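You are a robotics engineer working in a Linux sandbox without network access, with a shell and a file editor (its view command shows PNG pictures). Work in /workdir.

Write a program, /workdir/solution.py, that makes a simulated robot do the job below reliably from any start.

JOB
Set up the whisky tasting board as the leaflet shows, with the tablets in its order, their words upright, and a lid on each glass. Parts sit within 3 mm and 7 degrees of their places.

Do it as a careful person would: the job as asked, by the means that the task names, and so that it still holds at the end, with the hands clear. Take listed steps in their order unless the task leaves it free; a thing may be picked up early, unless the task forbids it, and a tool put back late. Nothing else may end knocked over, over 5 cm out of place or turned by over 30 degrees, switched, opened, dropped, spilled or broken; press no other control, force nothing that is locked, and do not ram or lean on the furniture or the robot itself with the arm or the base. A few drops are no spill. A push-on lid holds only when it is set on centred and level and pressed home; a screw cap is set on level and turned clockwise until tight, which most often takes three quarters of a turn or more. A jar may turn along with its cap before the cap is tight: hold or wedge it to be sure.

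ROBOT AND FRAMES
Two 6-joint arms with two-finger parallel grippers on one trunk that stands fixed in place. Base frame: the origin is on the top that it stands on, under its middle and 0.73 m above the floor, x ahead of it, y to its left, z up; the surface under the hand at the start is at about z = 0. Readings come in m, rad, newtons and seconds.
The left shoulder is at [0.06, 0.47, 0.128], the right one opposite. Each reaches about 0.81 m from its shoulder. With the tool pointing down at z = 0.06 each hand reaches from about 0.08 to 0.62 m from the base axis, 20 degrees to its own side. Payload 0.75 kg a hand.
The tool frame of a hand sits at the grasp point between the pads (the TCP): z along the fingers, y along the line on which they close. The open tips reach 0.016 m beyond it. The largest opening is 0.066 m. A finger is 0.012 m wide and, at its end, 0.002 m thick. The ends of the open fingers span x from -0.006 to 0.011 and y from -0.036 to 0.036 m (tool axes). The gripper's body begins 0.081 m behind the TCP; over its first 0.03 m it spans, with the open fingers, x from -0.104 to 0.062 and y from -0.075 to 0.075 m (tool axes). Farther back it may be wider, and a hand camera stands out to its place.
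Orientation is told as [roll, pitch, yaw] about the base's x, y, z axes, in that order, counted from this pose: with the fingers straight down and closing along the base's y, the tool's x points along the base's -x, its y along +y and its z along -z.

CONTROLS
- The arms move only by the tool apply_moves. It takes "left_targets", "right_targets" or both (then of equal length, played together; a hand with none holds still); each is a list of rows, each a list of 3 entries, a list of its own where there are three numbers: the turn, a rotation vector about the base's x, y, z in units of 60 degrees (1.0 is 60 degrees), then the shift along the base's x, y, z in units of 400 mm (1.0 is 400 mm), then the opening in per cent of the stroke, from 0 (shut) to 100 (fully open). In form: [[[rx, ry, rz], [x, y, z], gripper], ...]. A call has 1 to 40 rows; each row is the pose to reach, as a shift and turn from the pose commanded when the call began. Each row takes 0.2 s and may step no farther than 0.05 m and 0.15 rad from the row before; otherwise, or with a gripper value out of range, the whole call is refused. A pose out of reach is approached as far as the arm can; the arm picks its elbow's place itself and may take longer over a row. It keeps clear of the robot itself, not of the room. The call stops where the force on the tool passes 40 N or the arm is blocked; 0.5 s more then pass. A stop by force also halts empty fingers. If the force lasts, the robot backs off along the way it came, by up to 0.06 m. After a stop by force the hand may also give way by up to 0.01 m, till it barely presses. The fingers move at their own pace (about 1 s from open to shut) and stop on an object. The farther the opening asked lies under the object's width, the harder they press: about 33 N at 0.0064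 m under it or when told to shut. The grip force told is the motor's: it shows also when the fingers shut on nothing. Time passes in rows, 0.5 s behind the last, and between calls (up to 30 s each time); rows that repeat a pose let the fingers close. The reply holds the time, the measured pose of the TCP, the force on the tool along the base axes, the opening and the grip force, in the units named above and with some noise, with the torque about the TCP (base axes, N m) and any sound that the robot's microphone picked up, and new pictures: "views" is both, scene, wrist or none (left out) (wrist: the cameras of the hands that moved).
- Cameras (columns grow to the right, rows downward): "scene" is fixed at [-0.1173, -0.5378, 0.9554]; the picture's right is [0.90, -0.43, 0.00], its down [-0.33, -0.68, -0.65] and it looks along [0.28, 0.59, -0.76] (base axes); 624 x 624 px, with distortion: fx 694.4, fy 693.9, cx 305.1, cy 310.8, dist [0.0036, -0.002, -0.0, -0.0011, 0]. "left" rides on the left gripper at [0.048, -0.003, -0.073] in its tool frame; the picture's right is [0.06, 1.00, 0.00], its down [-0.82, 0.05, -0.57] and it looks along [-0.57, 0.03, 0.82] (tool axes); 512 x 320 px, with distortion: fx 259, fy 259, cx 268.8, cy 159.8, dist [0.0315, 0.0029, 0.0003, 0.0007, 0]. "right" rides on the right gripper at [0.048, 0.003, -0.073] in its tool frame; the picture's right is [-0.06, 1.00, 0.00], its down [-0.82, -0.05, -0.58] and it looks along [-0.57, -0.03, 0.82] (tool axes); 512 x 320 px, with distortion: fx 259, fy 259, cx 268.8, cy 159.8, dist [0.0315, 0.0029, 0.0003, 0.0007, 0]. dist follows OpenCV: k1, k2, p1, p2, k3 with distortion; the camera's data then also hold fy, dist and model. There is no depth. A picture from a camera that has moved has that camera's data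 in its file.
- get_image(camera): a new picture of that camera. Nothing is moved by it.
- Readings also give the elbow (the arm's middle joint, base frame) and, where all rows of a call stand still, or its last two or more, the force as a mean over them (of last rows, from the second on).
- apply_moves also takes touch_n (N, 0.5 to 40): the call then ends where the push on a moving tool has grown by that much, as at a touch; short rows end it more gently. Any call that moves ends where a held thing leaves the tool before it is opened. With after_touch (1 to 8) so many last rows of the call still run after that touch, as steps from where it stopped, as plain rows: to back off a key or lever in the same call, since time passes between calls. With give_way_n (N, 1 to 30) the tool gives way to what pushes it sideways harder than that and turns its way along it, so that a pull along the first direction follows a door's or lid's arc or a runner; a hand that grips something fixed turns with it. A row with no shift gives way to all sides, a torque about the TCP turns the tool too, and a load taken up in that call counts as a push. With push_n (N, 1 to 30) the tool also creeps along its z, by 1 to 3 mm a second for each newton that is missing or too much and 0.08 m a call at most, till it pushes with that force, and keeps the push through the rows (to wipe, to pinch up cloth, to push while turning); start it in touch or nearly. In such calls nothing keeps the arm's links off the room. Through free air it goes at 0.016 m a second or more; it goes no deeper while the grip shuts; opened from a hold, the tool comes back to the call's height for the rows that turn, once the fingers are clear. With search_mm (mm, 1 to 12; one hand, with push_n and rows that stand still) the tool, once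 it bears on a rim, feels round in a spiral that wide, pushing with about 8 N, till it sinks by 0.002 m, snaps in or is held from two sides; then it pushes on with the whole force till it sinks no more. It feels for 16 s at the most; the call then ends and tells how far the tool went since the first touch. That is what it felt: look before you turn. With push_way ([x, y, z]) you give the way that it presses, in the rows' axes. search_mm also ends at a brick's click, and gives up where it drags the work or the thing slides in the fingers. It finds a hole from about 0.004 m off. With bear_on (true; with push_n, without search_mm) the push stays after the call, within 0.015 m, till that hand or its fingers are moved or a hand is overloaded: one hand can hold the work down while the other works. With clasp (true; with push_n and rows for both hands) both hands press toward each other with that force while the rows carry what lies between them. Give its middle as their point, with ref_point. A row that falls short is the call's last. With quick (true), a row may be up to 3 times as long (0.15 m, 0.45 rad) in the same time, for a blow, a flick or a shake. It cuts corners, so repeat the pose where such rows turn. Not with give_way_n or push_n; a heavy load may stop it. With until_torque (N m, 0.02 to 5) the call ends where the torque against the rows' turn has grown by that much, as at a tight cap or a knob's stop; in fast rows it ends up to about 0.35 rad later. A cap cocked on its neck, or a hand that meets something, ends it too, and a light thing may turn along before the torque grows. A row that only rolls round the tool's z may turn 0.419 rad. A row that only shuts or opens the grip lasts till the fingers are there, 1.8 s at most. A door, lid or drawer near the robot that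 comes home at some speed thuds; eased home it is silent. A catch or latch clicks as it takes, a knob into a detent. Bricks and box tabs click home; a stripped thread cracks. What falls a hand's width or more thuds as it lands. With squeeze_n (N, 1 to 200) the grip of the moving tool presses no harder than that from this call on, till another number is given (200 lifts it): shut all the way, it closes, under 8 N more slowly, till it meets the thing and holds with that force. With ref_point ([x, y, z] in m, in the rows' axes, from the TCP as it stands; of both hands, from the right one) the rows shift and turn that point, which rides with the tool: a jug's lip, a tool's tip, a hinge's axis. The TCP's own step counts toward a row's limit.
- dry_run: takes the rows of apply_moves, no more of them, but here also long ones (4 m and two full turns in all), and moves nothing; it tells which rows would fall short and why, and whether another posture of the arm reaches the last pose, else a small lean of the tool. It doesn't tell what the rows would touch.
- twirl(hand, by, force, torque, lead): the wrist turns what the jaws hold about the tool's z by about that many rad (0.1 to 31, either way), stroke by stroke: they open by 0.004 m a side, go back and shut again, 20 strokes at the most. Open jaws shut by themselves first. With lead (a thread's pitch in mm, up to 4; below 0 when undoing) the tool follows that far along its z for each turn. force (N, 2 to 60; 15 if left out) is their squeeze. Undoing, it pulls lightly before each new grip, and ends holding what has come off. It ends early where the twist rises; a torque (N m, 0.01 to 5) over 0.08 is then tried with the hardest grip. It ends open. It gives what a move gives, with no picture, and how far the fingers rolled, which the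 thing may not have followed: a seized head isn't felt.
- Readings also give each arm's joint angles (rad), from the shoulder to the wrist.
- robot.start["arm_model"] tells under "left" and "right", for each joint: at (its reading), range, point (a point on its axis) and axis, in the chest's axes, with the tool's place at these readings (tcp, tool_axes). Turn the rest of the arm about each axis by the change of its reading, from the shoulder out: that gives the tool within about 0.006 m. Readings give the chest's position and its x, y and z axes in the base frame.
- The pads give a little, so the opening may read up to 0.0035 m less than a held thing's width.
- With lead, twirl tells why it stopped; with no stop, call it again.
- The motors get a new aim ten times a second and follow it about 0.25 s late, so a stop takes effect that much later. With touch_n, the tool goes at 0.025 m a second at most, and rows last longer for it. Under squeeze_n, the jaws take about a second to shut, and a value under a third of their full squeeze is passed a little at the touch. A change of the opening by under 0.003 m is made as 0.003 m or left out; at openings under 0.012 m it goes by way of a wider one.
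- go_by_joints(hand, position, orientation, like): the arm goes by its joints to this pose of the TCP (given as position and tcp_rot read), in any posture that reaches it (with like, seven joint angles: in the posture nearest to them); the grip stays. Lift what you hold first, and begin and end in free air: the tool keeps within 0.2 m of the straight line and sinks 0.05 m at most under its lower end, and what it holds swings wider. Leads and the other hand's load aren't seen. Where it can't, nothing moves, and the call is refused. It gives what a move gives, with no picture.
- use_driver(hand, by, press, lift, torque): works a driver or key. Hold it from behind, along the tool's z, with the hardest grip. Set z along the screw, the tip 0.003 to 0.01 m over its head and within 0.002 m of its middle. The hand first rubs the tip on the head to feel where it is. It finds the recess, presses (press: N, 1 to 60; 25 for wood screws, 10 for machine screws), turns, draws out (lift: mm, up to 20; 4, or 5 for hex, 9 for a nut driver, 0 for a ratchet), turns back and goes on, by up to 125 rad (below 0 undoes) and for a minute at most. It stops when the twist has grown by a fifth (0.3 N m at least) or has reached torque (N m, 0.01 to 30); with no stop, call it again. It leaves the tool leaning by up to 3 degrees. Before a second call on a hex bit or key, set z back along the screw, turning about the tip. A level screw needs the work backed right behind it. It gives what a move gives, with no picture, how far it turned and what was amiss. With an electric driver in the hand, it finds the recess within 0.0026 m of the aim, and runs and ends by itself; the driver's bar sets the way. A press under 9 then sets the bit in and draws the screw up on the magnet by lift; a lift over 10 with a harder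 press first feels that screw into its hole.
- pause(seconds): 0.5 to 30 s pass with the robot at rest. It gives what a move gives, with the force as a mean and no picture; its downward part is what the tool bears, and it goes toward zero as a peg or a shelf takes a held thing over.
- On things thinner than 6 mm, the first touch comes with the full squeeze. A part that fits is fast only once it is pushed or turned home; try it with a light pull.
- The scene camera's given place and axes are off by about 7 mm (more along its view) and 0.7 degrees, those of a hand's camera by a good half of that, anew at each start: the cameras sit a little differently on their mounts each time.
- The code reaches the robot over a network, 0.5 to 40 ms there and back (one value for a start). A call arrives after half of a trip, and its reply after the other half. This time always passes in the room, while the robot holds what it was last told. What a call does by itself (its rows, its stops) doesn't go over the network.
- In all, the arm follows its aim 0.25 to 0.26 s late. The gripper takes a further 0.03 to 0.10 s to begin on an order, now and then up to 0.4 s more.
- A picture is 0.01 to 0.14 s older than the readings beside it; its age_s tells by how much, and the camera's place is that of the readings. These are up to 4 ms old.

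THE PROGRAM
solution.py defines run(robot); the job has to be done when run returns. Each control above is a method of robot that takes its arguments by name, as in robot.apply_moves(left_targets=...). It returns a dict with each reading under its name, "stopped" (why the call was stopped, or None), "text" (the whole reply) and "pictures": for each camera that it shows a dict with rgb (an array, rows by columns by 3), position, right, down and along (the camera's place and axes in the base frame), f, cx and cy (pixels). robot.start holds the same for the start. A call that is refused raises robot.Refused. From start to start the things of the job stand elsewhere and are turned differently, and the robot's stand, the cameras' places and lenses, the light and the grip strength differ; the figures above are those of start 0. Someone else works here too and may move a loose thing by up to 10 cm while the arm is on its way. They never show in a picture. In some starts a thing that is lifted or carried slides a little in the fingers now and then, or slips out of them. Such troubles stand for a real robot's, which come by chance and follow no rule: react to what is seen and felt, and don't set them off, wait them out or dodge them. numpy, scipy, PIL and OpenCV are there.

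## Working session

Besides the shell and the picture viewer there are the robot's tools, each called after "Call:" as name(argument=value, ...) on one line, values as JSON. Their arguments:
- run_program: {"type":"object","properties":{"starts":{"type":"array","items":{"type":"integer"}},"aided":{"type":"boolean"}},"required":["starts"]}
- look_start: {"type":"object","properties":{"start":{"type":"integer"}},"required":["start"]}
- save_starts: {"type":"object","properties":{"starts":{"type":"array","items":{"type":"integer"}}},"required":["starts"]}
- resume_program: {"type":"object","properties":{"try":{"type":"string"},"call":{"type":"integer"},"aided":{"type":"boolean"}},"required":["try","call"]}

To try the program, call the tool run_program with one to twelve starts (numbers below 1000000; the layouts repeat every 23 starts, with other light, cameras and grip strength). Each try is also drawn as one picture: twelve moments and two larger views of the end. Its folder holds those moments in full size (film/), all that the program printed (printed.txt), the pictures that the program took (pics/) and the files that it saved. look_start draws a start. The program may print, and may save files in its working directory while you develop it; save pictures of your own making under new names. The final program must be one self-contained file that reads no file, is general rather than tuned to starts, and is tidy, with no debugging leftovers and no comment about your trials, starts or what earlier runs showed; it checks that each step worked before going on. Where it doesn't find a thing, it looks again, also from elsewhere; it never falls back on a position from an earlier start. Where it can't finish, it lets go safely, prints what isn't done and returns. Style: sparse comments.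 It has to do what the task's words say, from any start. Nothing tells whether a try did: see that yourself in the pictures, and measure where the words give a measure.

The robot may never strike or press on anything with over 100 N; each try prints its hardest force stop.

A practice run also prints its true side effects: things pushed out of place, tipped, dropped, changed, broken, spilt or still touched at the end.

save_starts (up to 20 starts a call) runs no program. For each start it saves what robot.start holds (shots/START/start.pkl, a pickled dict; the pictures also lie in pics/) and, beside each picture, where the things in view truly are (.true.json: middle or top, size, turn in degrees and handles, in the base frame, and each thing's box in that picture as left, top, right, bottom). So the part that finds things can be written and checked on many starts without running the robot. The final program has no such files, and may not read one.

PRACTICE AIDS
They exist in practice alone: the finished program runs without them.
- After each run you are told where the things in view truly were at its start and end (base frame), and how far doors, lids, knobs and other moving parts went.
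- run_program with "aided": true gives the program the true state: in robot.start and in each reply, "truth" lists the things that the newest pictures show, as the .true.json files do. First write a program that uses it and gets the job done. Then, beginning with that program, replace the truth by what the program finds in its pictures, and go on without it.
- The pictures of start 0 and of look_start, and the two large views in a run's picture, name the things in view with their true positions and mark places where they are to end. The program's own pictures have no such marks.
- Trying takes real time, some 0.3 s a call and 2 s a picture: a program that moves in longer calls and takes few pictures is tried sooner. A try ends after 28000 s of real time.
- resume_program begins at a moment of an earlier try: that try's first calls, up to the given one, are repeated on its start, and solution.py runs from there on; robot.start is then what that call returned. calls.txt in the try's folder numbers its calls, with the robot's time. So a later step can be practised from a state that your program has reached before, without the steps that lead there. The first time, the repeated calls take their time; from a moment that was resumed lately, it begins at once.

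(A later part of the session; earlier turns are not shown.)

```bash
cd /workdir && cat src/c_space.py src/d_view.py src/e_shapes.py
```

```text
# ---------------------------------------------------------------- free space

class Solid:
    """A box with rounded upright edges; without flat sides it is a cylinder."""

    def __init__(self, pose, low, high, radius=0.0, half=(0.0, 0.0)):
        self.pose, self.low, self.high, self.radius, self.half = pose, low, high, radius, half
        self.back = inverse(pose).astype(np.float32)
        ends = [(-h - radius, h + radius) for h in half]
        corners = carry(pose, grid(*ends, (low, high)))
        self.bounds = corners.min(0), corners.max(0)

    def moved(self, T):
        return Solid(T @ self.pose, self.low, self.high, self.radius, self.half)

    def corners(self):
        rim = circle(self.radius, 0, 12)[:, None] + grid(*[(-h, h) for h in self.half], (self.low, self.high))
        return carry(self.pose, rim.reshape(-1, 3))

    def distance(self, points):
        x, y, z = self.back[:3, :3] @ points.T + self.back[:3, 3:]
        x, y = abs(x) - self.half[0], abs(y) - self.half[1]
        side = np.sqrt(np.maximum(x, 0) ** 2 + np.maximum(y, 0) ** 2) + np.minimum(np.maximum(x, y), 0) - self.radius
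        end = np.maximum(self.low - z, z - self.high)
        return np.sqrt(np.maximum(side, 0) ** 2 + np.maximum(end, 0) ** 2) + np.minimum(np.maximum(side, end), 0)


def block(low, high):
    low, high = np.array(low, float), np.array(high, float)
    middle = (low + high) / 2
    return Solid(upright(*middle[:2]), low[2], high[2], half=(high - middle)[:2])


def rod(a, b, radius):
    z = unit(b - a)
    x = unit(np.cross(z, X if abs(z[0]) < 0.9 else Y))
    return Solid(frame(np.stack([x, np.cross(z, x), z], 1), a), -radius, norm(b - a) + radius, radius)


def beads(first, last, count):
    """A row of balls, each as x, y, z and radius, from millimetres."""
    return np.linspace(first, last, count) * MM


FINGER_BALLS = np.vstack([
    beads((0, 1, 13, 2.8), (-22, 8, -48, 8), 7),
    beads((7, 1, 13, 2.8), (24, 24, -58, 12), 8),
    beads((26, 10, -64, 13), (-16, 18, -68, 15), 3),
])
BODY_BALLS = np.vstack([
    beads((12, -58, -97, 19), (12, 58, -97, 19), 6),
    beads((-14, -58, -97, 19), (-14, 58, -97, 19), 6),
    beads((48, -5, -76, 17), (48, 5, -88, 17), 2),
    beads((-50, 0, -112, 26), (-85, -6, -108, 28), 2),
    beads((-85, 6, -108, 28), (-85, 0, -135, 28), 2),
    beads((0, 0, -125, 40), (0, 0, -186, 42), 3),
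])
LINK_SHARES = np.array([[0.5, 0.5, 0, 0], [0, 1, 0, 0]] + [[0, 0, 1 - k, k] for k in (0, 0.2, 0.4, 0.6, 0.8)])
LINK_RADII = np.array([35, 60, 40, 38, 38, 42, 42]) * MM
REACH_OUT = 50 * MM


def hand_balls(opening):
    finger = FINGER_BALLS + [0, opening / 2, 0, 0]
    return np.vstack([finger, finger * [1, -1, 1, 1], BODY_BALLS])


def ball_gaps(solids, centres, radii):
    """The free distance round each set of balls, up to REACH_OUT."""
    points = centres.reshape(-1, 3).astype(np.float32)
    radii = np.broadcast_to(radii, centres.shape[:-1]).ravel().astype(np.float32)
    gaps = np.full(len(points), REACH_OUT, np.float32)
    reach = radii + np.float32(REACH_OUT)
    low, high = np.ascontiguousarray(points.T - reach), np.ascontiguousarray(points.T + reach)
    for solid in solids:
        (x0, y0, z0), (x1, y1, z1) = np.float32(solid.bounds)
        near = np.flatnonzero((low[2] < z1) & (low[0] < x1) & (low[1] < y1) & (high[0] > x0) & (high[1] > y0) & (high[2] > z0))
        if len(near):
            gaps[near] = np.minimum(gaps[near], solid.distance(points[near]) - radii[near])
    return gaps.reshape(centres.shape[:-1]).min(-1)


class Space:
    """Where one arm may be, with a given opening and load, among the given solids."""

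    def __init__(self, arm, solids, opening, load=None):
        self.arm, self.solids = arm, solids
        self.balls = hand_balls(opening) if load is None else np.vstack([hand_balls(opening), load])

    def room(self, states):
        """Clearance of each state; it is negative where the joints can't reach."""
        states = np.asarray(states, float)
        flat = states.reshape(-1, 6)
        arm, T = self.arm, tool_pose(flat)
        q = arm.joints_for(T)
        q[:, 5] = q[:, 0] - flat[:, 3] + wrap(q[:, 5] - q[:, 0] + flat[:, 3])
        slack = np.minimum(q - JOINT_LOW, JOINT_HIGH - q).min(-1) - 2 * DEG
        room = np.minimum(slack * 0.3 + 8 * MM, REACH_OUT)
        room[slack < 0] = slack[slack < 0] * 0.3 - 20 * MM
        ok = slack >= 0
        if ok.any():
            hand = ball_gaps(self.solids + arm.base, carry(T[ok], self.balls[:, :3]), self.balls[:, 3])
            links = ball_gaps(self.solids, LINK_SHARES @ arm.true_links(q[ok]), LINK_RADII)
            room[ok] = np.minimum(room[ok], np.minimum(hand, links))
        return room.reshape(states.shape[:-1])

    def polar(self, states):
        d = states[..., :2] - self.arm.shoulder[:2]
        return np.concatenate([np.stack([norm(d, axis=-1), np.arctan2(d[..., 1], d[..., 0])], -1), states[..., 2:]], -1)

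    def unpolar(self, s):
        xy = self.arm.shoulder[:2] + s[..., :1] * np.stack([np.cos(s[..., 1]), np.sin(s[..., 1])], -1)
        return np.concatenate([xy, s[..., 2:]], -1)

    def route(self, start, goal, cruise=0.0, steady=False):
        """A smooth way between two states as (states, clearances), or None.

        It keeps the tool above cruise where it can; if steady, the pitch changes no more than it must.
        """
        rng = np.random.default_rng(0)
        a, b = self.polar(start), self.polar(goal)
        ends = self.room([start, goal])
        far = norm(goal[:3] - start[:3])
        share = np.array([0, 0, 0.15, 0.5, 0.85, 1, 1])[:, None]
        mean = a + share * (b - a)
        mean[1:-1, 2] = np.maximum(mean[1:-1, 2], min(max(a[2], b[2], cruise), min(a[2], b[2]) + far))
        spread = np.array([0.03, 0.08, 0.05, 0.2, 0.03 if steady else 0.15, 0]) * np.array([0, 0.5, 1, 1.3, 1, 0.5, 0])[:, None]
        count = int(np.clip(20 + far / 0.015 + abs(b[3] - a[3]) / 0.2, 24, 56))
        best = np.inf, None, None
        for attempt in range(14):
            scale = np.array([0.3, 0.6, 1.0, 1.6])[np.arange(48) % 4, None, None] * (0.5 if best[1] is not None else 1)
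            knots = mean + spread * scale * rng.normal(size=(48, 7, 6))
            knots[0] = mean
            ways = self.unpolar(spline(count) @ knots)
            room = self.room(ways)
            steps = norm(np.diff(ways, axis=1) * STRIDE, axis=-1)
            out = [norm((ways - end) * STRIDE, axis=-1) for end in (start, goal)]
            needed = np.minimum(np.minimum(ends[0] - 1.5 * MM + 0.08 * out[0], ends[1] - 1.5 * MM + 0.08 * out[1]), 10 * MM)
            wanted = np.minimum(np.minimum(ends[0] + 0.5 * out[0], ends[1] + 0.5 * out[1]), 35 * MM)
            level = np.minimum(cruise, np.minimum(*(end[2] + 2 * norm(ways[..., :2] - end[:2], axis=-1) for end in (start, goal))))
            lack = np.maximum(needed - room, 0).max(1)
            cost = (steps.sum(1) + 40 * np.maximum(wanted - room, 0).mean(1) + 5 * np.maximum(wanted - room, 0).max(1)
                    + 10 * np.maximum(level - ways[..., 2], 0).mean(1) + (lack > 0) * (2 + 50 * lack))
            i = cost.argmin()
            mean = knots[i]
            if lack[i] == 0:
                gain, best = best[0] - cost[i], (cost[i], ways[i], room[i])
                if gain < 0.02 or cost[i] < 1.1 * steps[i].sum():
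                    break
        return None if best[1] is None else best[1:]


STRIDE = np.array([1, 1, 1, 0.08, 0.15, 0.15])


def spline(count, knots=7):
    """Weights that turn knots into a smooth line from the first to the last."""
    ticks = np.r_[0, 0, np.linspace(0, 1, knots - 1), 1, 1]
    return BSpline(ticks, np.eye(knots), 2)(np.linspace(0, 1, count))


# ---------------------------------------------------------------- pictures

STEP, FALL, DARK_LINE, THIN_LINE, ANY_LINE = range(5)
FINGER_OUTLINE = np.array([[20.3, 29.0, -45], [8.7, 0.2, 15.6], [-1.15, -0.2, 14.5], [-23.3, 6.0, -45]]) * MM


def sample(image, uv):
    flat = uv.astype(np.float32).reshape(uv.shape[0], -1, 2)
    values = cv2.remap(image, flat, None, cv2.INTER_LINEAR, borderMode=cv2.BORDER_REPLICATE)
    return values.reshape(uv.shape[:-1] + image.shape[2:])


def blur(image, sigma):
    return cv2.GaussianBlur(image, (0, 0), sigma)


def finger_outlines(width):
    return [(FINGER_OUTLINE + [0, width / 2, 0]) * [1, side, 1] for side in (1, -1)]


def contrast(change, colour):
    """Strength of a change of colour; one of hue counts more than one of light."""
    level = norm(colour, axis=-1) + 25
    light = (change * colour).sum(-1) / (level - 24.9)
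    return np.sqrt(0.6 * light ** 2 + 6 * np.maximum((change ** 2).sum(-1) - light ** 2, 0)) / level


class View:
    """A picture of a hand camera with the readings that go with it."""

    def __init__(self, arm, picture):
        self.arm, self.joints, self.width = arm, arm.joints, arm.width
        self.image = blur(picture["rgb"].astype(np.float32), 0.7)
        self.focal = np.array([picture["f"], picture.get("fy", picture["f"])], np.float32)
        self.centre = np.array([picture["cx"], picture["cy"]], np.float32)
        self.lens = np.float32(picture["dist"])
        self.size = np.array(self.image.shape[1::-1])
        self.place()

    def place(self, spare=0.0):
        """Takes over the arm's present calibration. With spare, edges that touch the fingers' insides stay in sight."""
        self.tool = self.arm.true_pose(self.joints)
        self.pose = self.tool @ self.arm.mount
        self.free, self.maps = np.ones(self.image.shape[:2], np.uint8), {}
        for outline in finger_outlines(self.width + 2 * spare):
            self.hide(carry(self.tool, outline), 4)

    def hide(self, points, margin):
        """Leaves out the part of the picture that a convex thing covers."""
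        points = carry(inverse(self.pose), points)
        points = points[points[:, 2] > 8 * MM]
        if len(points) > 2:
            hull = cv2.convexHull(np.clip(self.pixels(points), -4000, 4000).astype(np.int32))
            cv2.fillConvexPoly(self.free, hull, 0)
            cv2.polylines(self.free, [hull], True, 0, 2 * margin)

    def pixels(self, points):
        """Where points given in the camera's frame show."""
        z = np.maximum(points[..., 2], 1e-3)
        x, y = points[..., 0] / z, points[..., 1] / z
        k1, k2, p1, p2, _ = self.lens
        rr = np.minimum(x * x + y * y, 3)
        gain = 1 + rr * (k1 + rr * k2) + 2 * (p1 * y + p2 * x)
        return np.stack([x * gain + p2 * rr, y * gain + p1 * rr], -1) * self.focal + self.centre

    def project(self, points):
        return self.pixels(carry(inverse(self.pose), points))

    def shows(self, uv):
        inside = (uv[..., 0] > 2) & (uv[..., 1] > 2) & (uv[..., 0] < self.size[0] - 3) & (uv[..., 1] < self.size[1] - 3)
        u, v = (np.where(inside, uv[..., i] + 0.5, 0).astype(np.int32) for i in (0, 1))
        return inside & (self.free[v, u] > 0)

    def edges_near(self, uv, normals, kinds, scale, spread):
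        """How far along each normal the nearest fitting edge lies, and how clear it is."""
        half = np.select([kinds < DARK_LINE, kinds == THIN_LINE], [0.5, 1.5], np.clip(1.1 * MM * scale, 1.5, 6))[:, None, None]
        ticks = np.arange(-2.5 * spread - 1.5, 2.5 * spread + 1.6, 0.5)
        spots = uv[:, None] + normals[:, None] * ticks[:, None]
        along = normals[:, None, ::-1] * [1, -1]

        def strip(across):
            return sum(sample(self.image, spots + normals[:, None] * across + along * k) for k in (-1, 0, 1)) / 3

        before, after = strip(-half), strip(half)
        colour = (before + after).mean(1, keepdims=True) / 2
        fall = (before - after)[..., 0] / (colour[..., 0] + 15)
        kind = kinds[:, None]
        strength = np.where(kind == FALL, fall, contrast(before - after, colour))
        if (kinds >= DARK_LINE).any():
            middle = (strip(-half / 3) + strip(half / 3)).mean(-1) / 2
            level = colour.mean(-1) + 15
            dip, uneven = ((before + after).mean(-1) / 2 - middle) / level, 0.3 * abs((before - after).mean(-1)) / level
            strength = np.where(kind < DARK_LINE, strength, (np.where(kind == ANY_LINE, abs(dip), dip) - uneven) / 2)
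        low, mid, high = strength[:, :-2], strength[:, 1:-1], strength[:, 2:]
        peaks = (mid >= low) & (mid > high) & (mid > 0.015)
        merit = peaks * np.sqrt(np.clip(mid, 0, 0.2)) * np.exp(-0.5 * (ticks[1:-1] / spread / 1.5) ** 2)
        pick = np.arange(len(uv)), merit.argmax(1)
        low, mid, high = low[pick], mid[pick], high[pick]
        offsets = ticks[1:-1][pick[1]] + 0.25 * (low - high) / np.minimum(low - 2 * mid + high, -1e-6)
        return offsets * peaks[pick], peaks[pick] * np.clip(mid / 0.06, 0, 1)

    def edge_map(self, lines, tolerance):
        """For eight directions, how clear an edge or a dark line there is near each pixel."""
        if (lines, tolerance) not in self.maps:
            image = self.image
            if lines:
                grey = image.mean(-1)
                xx, xy, yy = (cv2.Sobel(grey, -1, a, 2 - a) / 4 for a in (2, 1, 0))
                strength = np.maximum(np.sqrt((xx - yy) ** 2 + 4 * xy ** 2) - 0.5 * np.maximum(-xx - yy, 0) * 4, 0)
                strength *= (xx + yy > 0) / (blur(grey, 2) + 15) / 0.1
            else:
                dx, dy = cv2.Sobel(image, -1, 1, 0) / 8, cv2.Sobel(image, -1, 0, 1) / 8
                xx, yy = contrast(dx, image) ** 2, contrast(dy, image) ** 2
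                xy = (contrast(dx + dy, image) ** 2 - xx - yy) / 2
                xx, xy, yy = blur(xx, 0.8), blur(xy, 0.8), blur(yy, 0.8)
                strength = ((xx - yy) ** 2 + 4 * xy ** 2) ** 0.25 / 0.08
            strength = np.clip(strength * 1.15 - 0.15, 0, 1) * self.free
            double = np.arctan2(2 * xy, xx - yy)
            disc = cv2.getStructuringElement(cv2.MORPH_ELLIPSE, (2 * tolerance + 1,) * 2)
            layers = []
            for k in range(8):
                layer = strength * np.clip(2.5 * np.cos(double - k * np.pi / 4) - 1.2, 0, 1)
                layer = blur(cv2.dilate(layer, disc), 0.6 * tolerance)
                layers.append(255 * layer * (1 - 0.7 * blur(layer, 4 + 2 * tolerance)))
            self.maps[lines, tolerance] = np.array(layers).astype(np.uint8)
        return self.maps[lines, tolerance]


# ---------------------------------------------------------------- outlines and their fit

class Outline:
    """The edges that a shape shows from a given eye point."""

    def __init__(self):
        self.creases, self.flanks, self.tubes = np.zeros((0, 15)), np.zeros((0, 5)), np.zeros((0, 8))

    def sweep(self, corners, origins, outward, up, kind=STEP, inner=False):
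        """Adds the creases of an anticlockwise profile at each station; inner ones show within the silhouette too."""
        corners = np.array(corners, float) * MM
        sides = unit(np.diff(corners, axis=0))[:, ::-1] * [1, -1]
        axes = np.stack(np.broadcast_arrays(outward, up, origins)[:2], 1)
        for corner, first, second in zip(corners[1:-1], sides, sides[1:]):
            parts = [origins + corner @ axes, np.cross(axes[:, 0], axes[:, 1]), first @ axes, second @ axes]
            flags = [kind, inner, first[0] * second[1] > first[1] * second[0]]
            self.creases = np.vstack([self.creases, np.c_[np.hstack(parts), np.tile(flags, (len(axes), 1))]])
        return self

    def rims(self, corners, count=40, centre=(0, 0, 0), **options):
        return self.sweep(corners, np.tile(np.array(centre, float) * MM, (count, 1)), circle(1, 0, count), Z, **options)

    def straight(self, corners, first, last, outward, up, count, **options):
        origins = np.linspace(first, last, count) * MM
        return self.sweep(corners, origins, np.array(outward, float), np.array(up, float), **options)

    def flank(self, profile, count, kind=STEP):
        """Adds the sides of a turned body with this profile of radii and heights."""
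        points, tangents = along_curve(np.array(profile, float) * MM, count)
        self.flanks = np.vstack([self.flanks, np.c_[points, tangents[:, 1], -tangents[:, 0], np.full(count, kind)]])
        return self

    def tube(self, path, radius, count, kind=STEP):
        points, tangents = along_curve(np.array(path, float) * MM, count)
        self.tubes = np.vstack([self.tubes, np.c_[points, tangents, np.tile([radius * MM, kind], (count, 1))]])
        return self

    def seen_from(self, eye):
        """Points on the edges, the outward normals of their planes of sight, and their kinds."""
        points, tangents, first, second = (self.creases[:, k:k + 3] for k in (0, 3, 6, 9))
        rays = points - eye
        front = [(rays * normal).sum(1) < 0 for normal in (first, second)]
        planes = unit(np.cross(rays, tangents))
        outward = np.where((front[0] & front[1])[:, None], first, first + second)
        planes *= np.sign((planes * outward).sum(1, keepdims=True))
        keep = np.where(front[0] == front[1], front[0] * self.creases[:, 13], self.creases[:, 14]) > 0
        found = [np.c_[points, planes, self.creases[:, 12]][keep]]
        r, z, nr, nz, kinds = self.flanks.T
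        cosine = (nr * r - nz * (eye[2] - z)) / (nr * np.hypot(eye[0], eye[1]) + 1e-12)
        centres, radii = self.tubes[:, :3], self.tubes[:, 6:7]
        across = unit(np.cross(centres - eye, self.tubes[:, 3:6]))
        for side in (1, -1):
            angle = np.arctan2(eye[1], eye[0]) + side * np.arccos(np.clip(cosine, -1, 1))
            c, s = np.cos(angle), np.sin(angle)
            found.append(np.c_[r * c, r * s, z, nr * c, nr * s, nz, kinds][abs(cosine) < 0.95])
            found.append(np.c_[centres + side * radii * across, side * across, self.tubes[:, 7]][(radii[:, 0] > 0) | (side > 0)])
        found = np.vstack(found)
        return found[:, :3], found[:, 3:6], found[:, 6].astype(int)


def along_curve(corners, count):
    lengths = np.r_[0, np.cumsum(norm(np.diff(corners, axis=0), axis=1))]
    curve = make_interp_spline(lengths, corners, min(2, len(corners) - 1))
    at = (np.arange(count) + 0.5) / count * lengths[-1]
    return curve(at), unit(curve(at, 1))


Fit = namedtuple("Fit", "pose support count weight")
FINE, COARSE = (3, 2, 1.5, 1.5), (8, 6, 4, 3, 2, 1.5)


def fit(outline, pose, views, play, pivot=None, spreads=(4, 3, 2, 1.5, 1, 1), start=None, cameras=None):
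    """Draws an outline onto the edges in the views.

    play is how far the pose may be off, in degrees and mm about the pivot. The result tells what share
    of the edge points found an edge, how many were in sight, and how well they fix the pose.
    """
    pivot = pose if pivot is None else pivot
    local = inverse(pivot) @ pose
    prior = np.diag(1 / (np.array(play, float) * np.repeat([DEG, MM], 3)) ** 2)
    change = np.zeros(6) if start is None else untwist(inverse(pivot) @ start @ inverse(local))
    for spread in spreads:
        placed, rows = twist(change) @ local, [np.zeros((0, 8))]
        for view, camera in zip(views, cameras or [view.pose for view in views]):
            T = inverse(camera) @ pivot @ placed
            points, planes, kinds = outline.seen_from(inverse(T)[:3, 3])
            seen, facing = carry(T, points), planes @ T[:3, :3].T
            uv = view.pixels(seen)
            ok = view.shows(uv) & (seen[:, 2] > 15 * MM)
            if ok.any():
                scale = view.focal[0] / seen[ok, 2]
                offsets, clarity = view.edges_near(uv[ok], unit(facing[ok, :2]), kinds[ok], scale, spread)
                lever, push = carry(placed, points[ok]) - change[3:], planes[ok] @ placed[:3, :3].T
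                gain = scale / norm(facing[ok, :2], axis=1)
                rows.append(np.c_[np.c_[np.cross(lever, push), push] * gain[:, None], offsets, clarity])
        rows = np.vstack(rows)
        slopes, offsets, clarity = rows[:, :6], rows[:, 6], rows[:, 7]
        step = np.zeros(6)
        for width in np.array([2, 1.4, 1, 1, 1]) * spread * 0.6:
            trust = clarity / (1 + ((offsets - slopes @ step) / width) ** 2) ** 2 / (0.3 + 0.3 * spread) ** 2
            weight = slopes.T @ (slopes * trust[:, None])
            step = np.linalg.solve(weight + prior, slopes.T @ (trust * offsets) - prior @ change)
        change = change + step
    hits = np.minimum(2 * clarity, 1) * (abs(offsets - slopes @ step) < spreads[-1])
    return Fit(pivot @ twist(change) @ local, hits.sum() / max(len(hits), 1), len(hits), weight)


def match(outline, pose, moves, views, tolerance, most=70):
    """For each move of a pose, how well the outline lies on edges, and in how many views."""
    total, sight = np.zeros((2, len(moves)))
    for view in views:
        back = inverse(view.pose)
        T = back @ pose
        points, planes, kinds = outline.seen_from(inverse(T)[:3, 3])
        keep = np.flatnonzero(kinds < THIN_LINE)
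        keep = keep[np.linspace(0, len(keep) - 1, min(most, len(keep))).astype(int)]
        if T[2, 3] < 0.02 or (abs(view.pixels(carry(T, points)) - view.size / 2) > view.size / 2 + 60).any(1).all():
            continue
        facing = planes[keep] @ T[:3, :3].T
        layer = np.rint(np.arctan2(facing[:, 1], facing[:, 0]) / (np.pi / 8)).astype(int) % 8
        uv = view.pixels(carry(np.float32(back @ moves @ pose), np.float32(points[keep])))
        ok = view.shows(uv)
        u, v = (np.where(ok, uv[..., i] + 0.5, 0).astype(np.int32) for i in (0, 1))
        for lines in set(kinds[keep] == DARK_LINE):
            values = view.edge_map(bool(lines), tolerance)[layer, v, u] * (ok & ((kinds[keep] == DARK_LINE) == lines))
            total += values.mean(1) / 255
        sight += ok.mean(1)
    return total, sight


# ---------------------------------------------------------------- the things, in mm

BOARD_TOP = 24
STATIONS = (-125, -45, 35)
GLASS_ROW, SLOT_ROW, JUG_SPOT = 18, -40, 122


def board_outline():
    outline = Outline()

    def border(x, y, half_x, half_y, step, side):
        for way, long, short in ((X, half_y, half_x), (Y, half_x, half_y)):
            for out in (way, -way):
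                middle, run = np.array([x, y, BOARD_TOP]) + out * short, np.cross(Z, out) * (long - 2)
                outline.straight([(0, -1), (0, 0), (-1, 0)], middle - run, middle + run, out * side, Z,
                                 max(2, int(2 * long / step)), kind=FALL, inner=True)

    border(0, 0, 170, 56, 6, 1)
    for x, y, radius in [(x, GLASS_ROW, 27.5) for x in STATIONS] + [(JUG_SPOT, 0, 26.5)]:
        outline.sweep([(0, -1), (0, 0), (-1, 0)], (circle(radius, BOARD_TOP, 40) + [x, y, 0]) * MM,
                      -circle(1, 0, 40), Z, kind=FALL, inner=True)
    for x in STATIONS:
        border(x, SLOT_ROW, 22.8, 3.8, 3.5, -1)
    return outline


def fingers_outline(width):
    outline = Outline()
    for corners in finger_outlines(width):
        for ends, count in zip(([0, 1], [1, 2], [2, 3]), (24, 6, 24)):
            outline.tube(corners[ends] / MM, 0, count)
    return outline


BOARD_OUTLINE = board_outline()


def ring(radius, z):
    return circle(radius, z, 40)[np.r_[:40, 0]]


def ball_ring(radius, z, size, count=8):
    return np.c_[circle(radius, z, count), np.full(count, size)] * MM


class Kind:
    """What the parts of one sort share. A part's origin is the middle of its underside.

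    It is held at the height waist, where it is width wide, with the fingers closing along one of closings.
    It repeats itself after a turn by heading, and sinks by depth into its place.
    """
    heading = None
    closings = np.arange(0, 360, 15) * DEG
    depth = 10 * MM
    hover = 45 * MM


BOWL = [(13, 47), (22, 55), (27.9, 76), (23.6, 100), (20.8, 123)]


class Glass(Kind):
    name = "glass"
    height, waist, width, opening, squeeze = 125 * MM, 76 * MM, 55 * MM, 66 * MM, 12
    hover = 68 * MM
    body = outline = Outline().tube(ring(20.55, 125.4), 0, 60, DARK_LINE).flank(BOWL, 20, ANY_LINE)
    in_hand = Outline().tube(ring(20.55, 125.4), 0, 60, DARK_LINE).tube(ring(7.9, 43.7), 0, 30, THIN_LINE).flank(BOWL, 12, ANY_LINE)
    side_outline = Outline().flank(BOWL, 20).tube([(0, 0, 10), (0, 0, 36)], 2.2, 8).tube(ring(26, 1), 0, 30)
    lying = frame(turn(1, 88.5 * DEG), (-0.062, 0, 0.026))
    solids = [Solid(np.eye(4), 0, 0.1, 0.028), Solid(np.eye(4), 0.1, 0.125, 0.0235)]
    balls = np.vstack([beads((0, 0, 76, 29), (0, 0, 106, 26), 2), beads((0, 0, 15, 8), (0, 0, 45, 16), 2), ball_ring(22, 4, 4, 12)])


class Lid(Kind):
    name = "lid"
    height, waist, width, opening, squeeze = 25 * MM, 18.5 * MM, 15 * MM, 34 * MM, 20
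    depth = 7 * MM
    body = outline = in_hand = (Outline().rims([(17, 5), (24, 5), (24, 8), (8, 8)], 48).flank([(8, 10), (8, 22)], 5)
                                .rims([(8, 20), (8, 23.5), (6.5, 25), (0, 25)], 20))
    solids = [Solid(np.eye(4), 0, 0.008, 0.024), Solid(np.eye(4), 0, 0.025, 0.008)]
    balls = np.vstack([ball_ring(21, 6, 4, 12), ball_ring(13, 4, 4, 6)])


JUG_LIP = [(22 * np.cos(a), 22 * np.sin(a)) for a in np.radians(np.arange(-120, 121, 30))]
JUG_LIP = np.c_[[(-28, 0), (-26, -4.5), (-19, -12.5)] + JUG_LIP + [(-19, 12.5), (-26, 4.5), (-28, 0)], np.full(15, 67.3)]
JUG_HANDLE = [(26, 0, 62.5), (33, 0, 63.5), (39, 0, 58.5), (41.5, 0, 50), (39, 0, 41), (30, 0, 31)]


class Jug(Kind):
    name = "jug"
    height, waist, width, opening, squeeze = 68 * MM, 30 * MM, 48 * MM, 64 * MM, 20
    hover = 58 * MM
    closings = np.add.outer([90, 270], np.arange(-36, 37, 12)).ravel() * DEG
    heading = 2 * np.pi
    body = Outline().tube(ring(22, 67.3), 0, 40).flank([(25, 3), (25, 32)], 6)
    outline = in_hand = (Outline().tube(JUG_LIP, 0, 60).flank([(25, 3), (25, 32)], 8).flank([(24.6, 36), (21.5, 53)], 4)
                         .rims([(0, 0), (24, 0), (25, 1.5), (25, 30)], 30).tube(JUG_HANDLE, 3.2, 14))
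    solids = [Solid(np.eye(4), 0, 0.068, 0.025), Solid(shift([0.0085, 0, 0]), 0.025, 0.068, 0.005, (0.0315, 0))]
    balls = np.vstack([ball_ring(20, 5, 5, 12), beads((0, 0, 26, 26), (0, 0, 50, 28), 2), beads((33, 0, 38, 10), (36, 0, 58, 10), 2)])


def tablet_outline(bottom):
    """The edges of a tablet that stands this deep in a slot."""
    outline, bevel = Outline(), 0.6

    def section(a, b):
        corners = [(a, -b + bevel), (a, b - bevel), (a - bevel, b), (-a + bevel, b)]
        corners += [(-x, -y) for x, y in corners]
        return corners + corners[:2]

    outline.straight(section(22, 3), (0, 0, bottom + 2), (0, 0, 42), X, Y, 14)
    outline.straight(section(3, 22)[:6 if bottom else None], (-20, 0, 22), (20, 0, 22), Y, Z, 16)
    outline.straight(section(22, 22)[:6 if bottom else None], (0, -1.5, 22), (0, 1.5, 22), X, Z, 2)
    return outline


class Tablet(Kind):
    name = "tablet"
    height, waist, width, opening, squeeze = 44 * MM, 31 * MM, 43 * MM, 54 * MM, 20
    closings = np.array([0, np.pi])
    depth = 15 * MM
    heading = np.pi
    outline, in_hand = tablet_outline(15), tablet_outline(0)
    solids = [Solid(np.eye(4), 0, 0.044, 0, (0.022, 0.003))]
    balls = np.vstack([beads((-18, 0, z, 4), (18, 0, z, 4), 5) for z in (4, 22)])


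LEAN = frame(turn(0, 63 * DEG))
LEAFLET = Outline()
for ends in ([(-205, 0, 0), (205, 0, 0)], [(-210, 5, 0), (-210, 292, 0)], [(210, 5, 0), (210, 292, 0)]):
    LEAFLET.tube(carry(LEAN, np.array(ends, float)), 0, 40)
LEAFLET_SOLIDS = [Solid(LEAN @ shift([0, 0.1485, 0]), -0.05, 0.001, 0, (0.21, 0.1485)), block((-0.21, 0.11, 0), (0.21, 0.2, 0.2))]
LEAFLET_TABLETS = np.array([(-76, 61.5, 0), (-47.5, 57.5, 0), (-18.5, 52.5, 0)]) * MM
```

```bash
cd /workdir && cat src/f_calib.py src/g_scene.py src/h_motion.py
```

```text
# ---------------------------------------------------------------- calibration

# Joint offsets, camera mount and seat of an arm: how far each may be off.
ARM_PLAY = np.r_[[3 * DEG] * 6, [0.5 * DEG] * 3, [4 * MM] * 3, [0.6 * DEG] * 2, 1e-6, 6 * MM, 6 * MM, 2 * MM]
MODEL_NOISE = np.diag(np.repeat([0.03 * DEG, 0.15 * MM], 3) ** 2)

Sighting = namedtuple("Sighting", "arm joints seen root")


def sighting(view, found):
    """Where a fit about the camera puts a thing in the camera's frame, and how surely."""
    root = np.linalg.cholesky(inverse(inverse(found.weight + 100 * np.eye(6)) + MODEL_NOISE)).T
    return Sighting(view.arm, view.joints, inverse(view.pose) @ found.pose, root)


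def sight_board(view, guesses, roughly):
    """Fits the board in one view. Roughly placed cameras are first turned till the outline matches."""
    fits = []
    for guess in guesses:
        if roughly:
            angles = np.arange(-8, 8.1) * DEG
            turns = grid(angles, angles, np.arange(-6, 7, 2) * DEG, [0], [0], [0])
            moves = view.pose @ twist(turns) @ inverse(view.pose)
            guess = moves[match(BOARD_OUTLINE, guess, moves, [view], 2, 120)[0].argmax()] @ guess
        spreads = (5, 4, 3, 2, 1.5, 1, 1) if roughly else (3, 2, 1.5, 1, 1)
        fits.append(fit(BOARD_OUTLINE, guess, [view], (4, 4, 4, 15, 15, 15), view.pose, spreads))
    best = max(range(len(fits)), key=lambda i: fits[i].support * fits[i].count)
    found = fits[best]
    return (best, sighting(view, found)) if found.support > 0.75 and found.count > 120 else (None, None)


def sight_fingers(views):
    """Fits the open fingers in the mean of several views, in which all else blurs away."""
    view = copy.copy(views[0])
    view.image = np.mean([v.image for v in views], 0)
    view.free, view.maps = np.ones_like(view.free), {}
    outline = fingers_outline(np.mean([v.width for v in views]))
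    offsets = np.arange(-10, 10.1) * MM
    moves = view.tool @ shift(grid(offsets, offsets, offsets[::2])) @ inverse(view.tool)
    guess = moves[match(outline, view.tool, moves, [view], 2)[0].argmax()] @ view.tool
    found = fit(outline, guess, [view], (0.7, 0.7, 0.7, 5, 5, 5), view.pose, (5, 4, 3, 2, 1.5, 1, 1))
    note("fingers", view.arm.name, found.support, found.count)
    return sighting(view, found) if found.support > 0.7 else None


def calibrate(arms, board, sightings, fingers):
    """Finds the arms' errors from sightings of the board; returns the board's pose and each sighting's misfit."""
    groups = [[s for s in sightings if s.arm is arm] for arm in arms]
    tables = [[np.array(column) for column in list(zip(*group))[1:]] for group in groups]

    def adopt(x):
        for arm, errors in zip(arms, x[3:].reshape(len(arms), -1) * ARM_PLAY):
            arm.offsets, arm.mount = errors[:6], arm.given_mount @ twist(errors[6:12])
            arm.seat = shift(arm.shoulder) @ twist(errors[12:]) @ shift(-arm.shoulder)
        return board @ upright(0.01 * x[0], 0.01 * x[1], 0, 0.03 * x[2])

    def misfits(x):
        back, parts = inverse(adopt(x)), [np.zeros((0, 6))]
        for arm, table in zip(arms, tables):
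            if table:
                joints, seen, roots = table
                parts.append(np.einsum("nij,nj->ni", roots, untwist(seen @ back @ arm.true_pose(joints) @ arm.mount)))
        return np.vstack(parts)

    def residuals(x):
        misfit = misfits(x)
        size = norm(misfit, axis=1, keepdims=True) + 1e-9
        tips = [0.5 * s.root @ untwist(s.seen @ s.arm.mount) for s in fingers if s]
        return np.concatenate([(misfit * np.sqrt(6 * (np.hypot(size, 3) - 3)) / size).ravel(), *tips, x[3:]])

    x = least_squares(residuals, np.zeros(3 + len(arms) * len(ARM_PLAY)), max_nfev=40).x
    sizes = dict(zip(map(id, sum(groups, [])), norm(misfits(x), axis=1)))
    return adopt(x), np.array([sizes[id(s)] for s in sightings])


# ---------------------------------------------------------------- maps of the table

CELL = 3 * MM
MAP_X, MAP_Y = np.arange(-0.06, 0.78, CELL), np.arange(-0.62, 0.72, CELL)
MAP_XY = grid(MAP_X, MAP_Y).reshape(len(MAP_X), len(MAP_Y), 2)


def hues(colours):
    """Red and blue against green, on a log scale."""
    return np.log((colours[..., ::2] + 6) / (colours[..., 1:2] + 6))


def colours_at(view, points, steepness=0.0):
    """The colours that a view shows at the points, and where it shows them at least so steeply."""
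    seen = carry(np.float32(inverse(view.pose)), np.float32(points))
    uv = view.pixels(seen)
    shown = view.shows(uv) & (seen[..., 2] > 0.02) & (view.pose[2, 3] - points[..., 2] > steepness * norm(seen, axis=-1))
    return sample(view.image, uv), shown


def vote(views, height, test):
    """For each cell at this height, the share of the views in which its colour passes the test, and their number."""
    points = np.dstack([MAP_XY, np.full(MAP_XY.shape[:2], height)])
    votes, counts = np.zeros((2,) + points.shape[:2], np.float32)
    for view in views:
        colours, shown = colours_at(view, points, 0.55)
        votes += shown * test(view, colours)
        counts += shown
    return votes / (counts + 0.5), counts


def peaks(scores, spacing, count):
    """The highest cells of a map that lie at least so far apart."""
    scores, found = scores.copy(), []
    for _ in range(count):
        found.append(np.unravel_index(scores.argmax(), scores.shape))
        scores[norm(MAP_XY - MAP_XY[found[-1]], axis=-1) < spacing] = -np.inf
    return found


def is_wood(view, colours):
    red, blue = np.moveaxis(hues(colours), -1, 0)
    return (red > 0.17) & (red < 0.5) & (blue < -0.3) & (colours[..., 0] > 70)


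def place_oblong(shares, half, margin, yaws):
    """Where a map is high within an oblong and low in a margin round it: the score and the yaw for each cell."""
    reach = int(norm(np.add(half, margin)) / CELL) + 1
    ticks = np.arange(-reach, reach + 1) * CELL
    scores = []
    for yaw in yaws:
        along, across = abs(grid(ticks, ticks) @ turn(2, yaw)[:2, :2]).T.reshape(2, len(ticks), -1)
        inside = (along < half[0]) & (across < half[1])
        around = (along < half[0] + margin) & (across < half[1] + margin) & ~inside
        scores.append(cv2.filter2D(shares, -1, inside / inside.sum() - around / around.sum()))
    return np.max(scores, 0), yaws[np.argmax(scores, 0)]


def guess_board(views):
    """The pose of the wooden oblong of the board's size, both ways round."""
    scores, yaws = place_oblong(vote(views, BOARD_TOP * MM, is_wood)[0], (0.17, 0.056), 0.03, np.arange(0, 180, 4) * DEG)
    cell = peaks(scores, 0, 1)[0]
    note("board guess", scores[cell], MAP_XY[cell], yaws[cell])
    return [upright(*MAP_XY[cell], 0, yaws[cell] + flip) for flip in (0, np.pi)]


# ---------------------------------------------------------------- finding things

TINTS = {"yellow": (0.1, -1), "red": (1, 0.05), "blue": (-0.2, 1)}
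NEUTRAL_HUE = np.array([0.08, -0.25])
RESTING_PLAY = (0.2, 0.2, 6, 4, 4, 1.5)
RACK_FLOOR = 5 * MM


def learn_table(views):
    """Takes the commonest hue that each camera sees before the robot for the table's."""
    points = grid(np.arange(0.1, 0.5, 0.01), np.arange(-0.2, 0.5, 0.01), [0])[None]
    for arm in {view.arm for view in views}:
        seen = [colours_at(view, points, 0.55) for view in views if view.arm is arm]
        arm.table_hue = np.median(hues(np.vstack([colours[shown] for colours, shown in seen])), 0)


def is_table(view, colours):
    return norm(hues(colours) - view.arm.table_hue, axis=-1) < 0.13


def is_paper(view, colours):
    red, blue = np.moveaxis(hues(colours) - view.arm.table_hue, -1, 0)
    return (blue > 0.08) & (red < 0.25) & (colours[..., 1] > 110)


def has_tint(colours, tint):
    cast = hues(colours) - NEUTRAL_HUE
    return (cast @ unit(np.array(TINTS[tint])) > np.maximum(0.22, 0.92 * norm(cast, axis=-1))) & (colours.max(-1) > 45)


def steep_views(views, point, count=8):
    """The views that show a point best: from above and from near."""
    merits = []
    for view in views:
        seen = carry(inverse(view.pose), point[None])
        steepness = (view.pose[2, 3] - point[2]) / norm(seen)
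        merits.append((seen[0, 2] > 0.02 and steepness > 0.55 and view.shows(view.pixels(seen))[0]) * steepness ** 2 / norm(seen))
    return [views[i] for i in np.argsort(merits)[::-1][:count] if merits[i] > 0]


def scan(outline, poses, views, area, tolerance=2):
    """For each cell of an area, how well the outline matches there in the best of the poses, and which that is."""
    scores, picks = np.zeros(area.shape), np.zeros(area.shape, int)
    height = carry(poses[0], outline.seen_from(inverse(poses[0])[:3, 2])[0])[:, 2].mean()
    for i, j in grid(range(0, area.shape[0], 14), range(0, area.shape[1], 14)):
        tile = np.s_[i:i + 14, j:j + 14]
        cells = MAP_XY[tile][area[tile]]
        if len(cells):
            middle = cells.mean(0)
            moves = shift(np.c_[cells - middle, np.zeros(len(cells))])
            near = steep_views(views, np.r_[middle, height])
            results = [match(outline, upright(*middle) @ pose, moves, near, tolerance) for pose in poses]
            results = np.array([total / (sight + 0.15 * len(near) + 0.3) for total, sight in results])
            scores[tile][area[tile]], picks[tile][area[tile]] = results.max(0), results.argmax(0)
    return scores, picks


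def headings(count, span=2 * np.pi):
    return [upright(0, 0, 0, yaw) for yaw in np.arange(count) * span / count]


def settle_fit(outline, pose, views, play=RESTING_PLAY):
    """Fits a thing that rests on something level."""
    middle = carry(pose, outline.seen_from(inverse(pose)[:3, 2])[0]).mean(0)
    return fit(outline, pose, steep_views(views, middle), play, shift(middle), (3, 2, 1.5, 1, 1))


def find_upright(kind, views, area, count):
    """Poses of round things that stand on the table."""
    scores, _ = scan(kind.body, [np.eye(4)], views, area)
    poses = []
    for cell in peaks(scores, 0.04, count):
        pose = upright(*MAP_XY[cell])
        if kind.heading:
            near, nudges = steep_views(views, pose[:3, 3] + Z * kind.height), shift(grid(*[[-CELL, 0, CELL]] * 2, [0]))
            pose = max((pose @ T for T in headings(36)), key=lambda T: match(kind.outline, T, nudges, near, 2)[0].max())
        found = settle_fit(kind.outline, pose, views)
        note("found?", kind.name, MAP_XY[cell] / MM, scores[cell], found.support)
        if scores[cell] > 0.41 and found.support > 0.5:
            poses.append(found.pose)
    return poses


def find_lying(kind, views, area, count):
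    """Poses of things that lie on their side."""
    rests = [T @ kind.lying for T in headings(36)]
    scores, picks = scan(kind.side_outline, rests, views, area)
    fits = []
    for cell in peaks(scores, 0.03, count + 3):
        fits.append(settle_fit(kind.side_outline, upright(*MAP_XY[cell]) @ rests[picks[cell]], views))
        note("lying?", kind.name, MAP_XY[cell] / MM, picks[cell], scores[cell], fits[-1].support)
    return [found.pose for found in sorted(fits, key=lambda found: -found.support)[:count] if found.support > 0.5]


def find_racked(tint, views, area):
    """The pose of the tablet of this tint, found by its top edge."""
    shares, counts = vote(views, RACK_FLOOR + Tablet.height, lambda view, colours: has_tint(colours, tint))
    scores, yaws = place_oblong(shares, (0.022, 0.004), 0.012, np.arange(0, 180, 6) * DEG)
    scores *= area * np.clip((counts - 1) / 4, 0, 1)
    for cell in peaks(scores, 0.03, 2):
        found = settle_fit(Tablet.outline, upright(*MAP_XY[cell], RACK_FLOOR, yaws[cell]), views)
        note("tablet?", tint, MAP_XY[cell] / MM, scores[cell], found.support)
        if scores[cell] > 0.3 and found.support > 0.62:
            return [found.pose]
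    return []


def find_leaflets(views, table):
    """Poses of the leaning sheets, found by their lower edges."""
    paper = vote(views, 0.0, is_paper)[0] - table
    ticks, yaws, scores = np.arange(-85, 86) * CELL, np.arange(-130, -49, 2) * DEG, []
    for yaw in yaws:
        along, back = (grid(ticks, ticks) @ turn(2, yaw)[:2, :2]).T.reshape(2, len(ticks), -1)
        inside = (abs(along) < 0.21) & (back > 0) & (back < 0.025)
        around = (abs(along) < 0.24) & (back > -0.015) & (back < 0.025) & ~inside
        scores.append(cv2.filter2D(paper, -1, inside / inside.sum() - around / around.sum()))
    scores, yaws = np.max(scores, 0), yaws[np.argmax(scores, 0)]
    guesses = [upright(*MAP_XY[cell], 0, yaws[cell]) for cell in peaks(scores, 0.38, 3) if scores[cell] > 0.65]
    return [fit(LEAFLET, T, views, (0.2, 0.2, 3, 8, 8, 1), spreads=(6, 4, 3, 2, 1.5, 1)).pose for T in guesses]


def read_order(leaflet, views):
    """The tints of the tablets in the leaflet's picture of the finished board, or None."""
    points = carry(leaflet @ LEAN, LEAFLET_TABLETS[:, None] + grid(*[np.arange(-2, 3) * MM] * 2, [0]))
    seen = [colours for colours, shown in (colours_at(view, points, -1) for view in views) if shown.all()]
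    if not seen:
        return None
    casts = hues(np.median(seen, (0, 2))) - NEUTRAL_HUE
    agreement = {order: min(unit(cast) @ unit(np.array(TINTS[tint])) * min(norm(cast) / 0.25, 1) for cast, tint in zip(casts, order))
                 for order in permutations(TINTS)}
    order = max(agreement, key=agreement.get)
    note("order", order, agreement[order], casts.ravel())
    return order if agreement[order] > 0.6 else None


def find_obstacles(views, area):
    """Stacks of boxes round whatever hides the table in an area, up to where the table shows past it."""
    _, labels = cv2.connectedComponents(cv2.morphologyEx(np.uint8(area), cv2.MORPH_OPEN, np.ones((3, 3))))
    solids = []
    for label in range(1, labels.max() + 1):
        cells = MAP_XY[labels == label]
        for height in (0.04, 0.07, 0.11, 0.15, 0.2):
            middle, size, angle = cv2.minAreaRect(np.float32(cells))
            solids.append(Solid(upright(*middle, 0, angle * DEG), 0, height + 0.005, CELL, np.array(size) / 2))
            note("obstacle", np.array(middle) / MM, np.array(size) / MM, height)
            seen = [(view, *colours_at(view, np.c_[cells, np.full(len(cells), height)][None])) for view in views]
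            cells = cells[~np.any([shown & is_table(view, colours) for view, colours, shown in seen], 0)[0]]
            if len(cells) < 8:
                break
    return solids


# ---------------------------------------------------------------- what is where

TRUNK = [Solid(np.eye(4), 0, 0.9, 0.035), Solid(np.eye(4), 0, 0.07, 0.052)]
UNKNOWN = [block((-1, -1, 0), (1, 1, 0.14)), block((0.51, -1, 0), (1, 1, 0.27))]


class Thing:
    """A part. While it is held, grip is its pose in the tool's frame; once it sits on the board, place is where."""

    def __init__(self, kind, pose, tint=None):
        self.kind, self.pose, self.tint = kind, pose, tint
        self.name = "%s %s" % (tint, kind.name) if tint else kind.name
        self.grip = self.place = None
        self.bias = np.eye(4)

    @property
    def middle(self):
        return carry(self.pose, Z[None] * self.kind.waist)[0]

    @property
    def outline(self):
        return self.kind.outline if tilt_of(self.pose) < 0.5 else self.kind.side_outline

    def solids(self):
        return [solid.moved(self.pose) for solid in self.kind.solids]


class Scene:
    """The table with its walls, what stands on it for good, and the things of the job."""

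    def __init__(self):
        self.back, self.left = 0.63, 0.57
        self.fixed, self.things, self.board = UNKNOWN, [], None

    def move_board(self, pose):
        pose = upright(*pose[:2, 3], 0, yaw_of(pose))
        for thing in self.things:
            if thing.place:
                thing.pose = pose @ inverse(self.board) @ thing.pose
        self.board = pose

    def holder(self, place):
        return next((thing for thing in self.things if thing.place is place), None)

    def mask(self, view, without=()):
        """Leaves the things out of a view."""
        for thing in self.things:
            if thing not in without:
                view.hide(np.vstack([solid.corners() for solid in thing.solids()]), 3)

    def standing(self, without=()):
        board = [] if self.board is None else [Solid(self.board, 0, BOARD_TOP * MM, 0, (0.17, 0.056))]
        return TRUNK + self.fixed + board + [solid for thing in self.things if thing not in without for solid in thing.solids()]

    def solids(self, without=()):
        solids = self.standing(without) + [block((-1, -1, -0.2), (1, 1, 0))]
        for inset, low, high in ((0.03, 0, 2), (0, 0.27, 0.35)):
            solids += [block((self.back + inset, -1, low), (2, 1, high)), block((-1, self.left + inset, low), (1, 2, high))]
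        return solids

    def free(self, margin, more=(), without=()):
        """The cells of the table that lie so far from all that stands on it."""
        points = np.dstack([MAP_XY, np.full(MAP_XY.shape[:2], 0.01)]).reshape(-1, 3)
        area = (points[:, 0] < self.back - margin) & (points[:, 1] < self.left - margin)
        for solid in self.standing(without) + list(more):
            area &= solid.distance(points) > margin
        return area.reshape(MAP_XY.shape[:2])


# ---------------------------------------------------------------- moving and looking round

CRUISE = 0.19


class Hands:
    """Moves both arms through the known scene."""

    def __init__(self, robot):
        self.arms = [Arm(robot, name) for name in ("left", "right")]
        self.lens = {arm: View(arm, robot.start["pictures"][arm.name]) for arm in self.arms}
        self.scene = Scene()
        self.rng = np.random.default_rng(0)

    def other(self, arm):
        return self.arms[arm is self.arms[0]]

    def space(self, arm, opening=None, load=None, without=()):
        solids = self.scene.solids(without) + self.other(arm).base
        return Space(arm, solids, arm.opening if opening is None else opening, load)

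    def park(self, arm):
        side = np.sign(arm.shoulder[1])
        spot = np.array([arm.shoulder[0] + 0.27, arm.shoulder[1] - side * 0.04, 0.29, 0, 0, 0])
        if norm(arm.state[:3] - spot[:3]) > 0.05:
            self.go(arm, spot)

    def go(self, arm, state, load=None, without=()):
        other = self.other(arm)
        if abs(other.state[1]) < 0.3 and abs(state[1] - arm.shoulder[1]) > 0.1:
            self.park(other)
        for _ in range(3):
            space = self.space(arm, load=load, without=without)
            space.solids += other.solids()
            way = space.route(arm.state, state, CRUISE if load is None else 0, steady=load is not None)
            if way is None:
                raise Trouble("no free way for the %s arm" % arm.name)
            if not arm.follow(*way, 35 * MM if load is None else 22 * MM):
                return
            if load is not None:
                break
        raise Trouble("the %s arm was stopped on its way" % arm.name)

    def vantages(self, arm, targets, heights):
        """Free states round the targets, and how well the camera sees each target from them."""
        count = 3000
        low, high = targets.min(0) - 0.15, targets.max(0) + 0.15
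        states = self.rng.uniform([*low[:2], heights[0], -2.6, -45 * DEG, 0], [*high[:2], heights[1], 2.6, 30 * DEG, 0], (count, 6))
        out = states[:, :2] - arm.shoulder[:2]
        states[:, 3] += np.arctan2(out[:, 1], out[:, 0])
        states = states[self.space(arm, FULL_OPENING).room(states) > 30 * MM]
        cameras = tool_pose(states) @ arm.mount
        seen = carry(inverse(cameras), targets)
        steep = (cameras[:, 2, 3:] - targets[:, 2]) / norm(seen, axis=-1)
        shown = self.lens[arm].shows(self.lens[arm].pixels(seen)) & (seen[..., 2] > 0.05)
        return states, shown * np.clip((steep - 0.55) / 0.3, 0, 1)

    def tour(self, arm, states):
        views, states = [], list(states)
        arm.opening = FULL_OPENING
        while states:
            nearest = np.argmin([norm((s - arm.state) * STRIDE) for s in states])
            try:
                self.go(arm, states.pop(nearest))
                views.append(arm.look())
            except Trouble as trouble:
                note("tour", trouble)
                continue
        return views

    def look_over(self, arm, targets, count, heights=(0.2, 0.33)):
        """Takes views that between them show all targets from above."""
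        states, quality = self.vantages(arm, targets, heights)
        need, chosen = np.ones(len(targets)), []
        for _ in range(min(count, len(states))):
            gain = quality @ need
            for i in chosen:
                gain *= np.clip(norm((states - states[i]) * STRIDE, axis=1) / 0.1, 0, 1)
            chosen.append(gain.argmax())
            need *= 1 - 0.7 * quality[chosen[-1]]
        return self.tour(arm, states[chosen])

    def look_at_board(self, arm, board, count):
        """Takes views of the board from postures that differ as much as they can."""
        targets = carry(board, BOARD_OUTLINE.creases[::4, :3])
        states, quality = self.vantages(arm, targets, (0.17, 0.32))
        states = states[np.argsort(-np.minimum(3 * quality, 1).mean(1))[:50]]
        joints = arm.joints_for(tool_pose(states)) * [2, 2, 2, 1, 1.5, 0.5]
        chosen = [0]
        while len(chosen) < min(count, len(states)):
            chosen.append(np.min([norm(joints - joints[i], axis=1) for i in chosen], 0).argmax())
        return self.tour(arm, states[chosen])

    def look_round(self):
        views = []
        for arm, span, count in zip(self.arms[::-1], ((-0.27, 0.1), (0.0, 0.6)), (7, 12)):
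            targets = grid(np.arange(0.02, 0.6, 0.03), np.arange(*span, 0.03), [0, 0.125])
            views += self.look_over(arm, targets, count)
        return views
```

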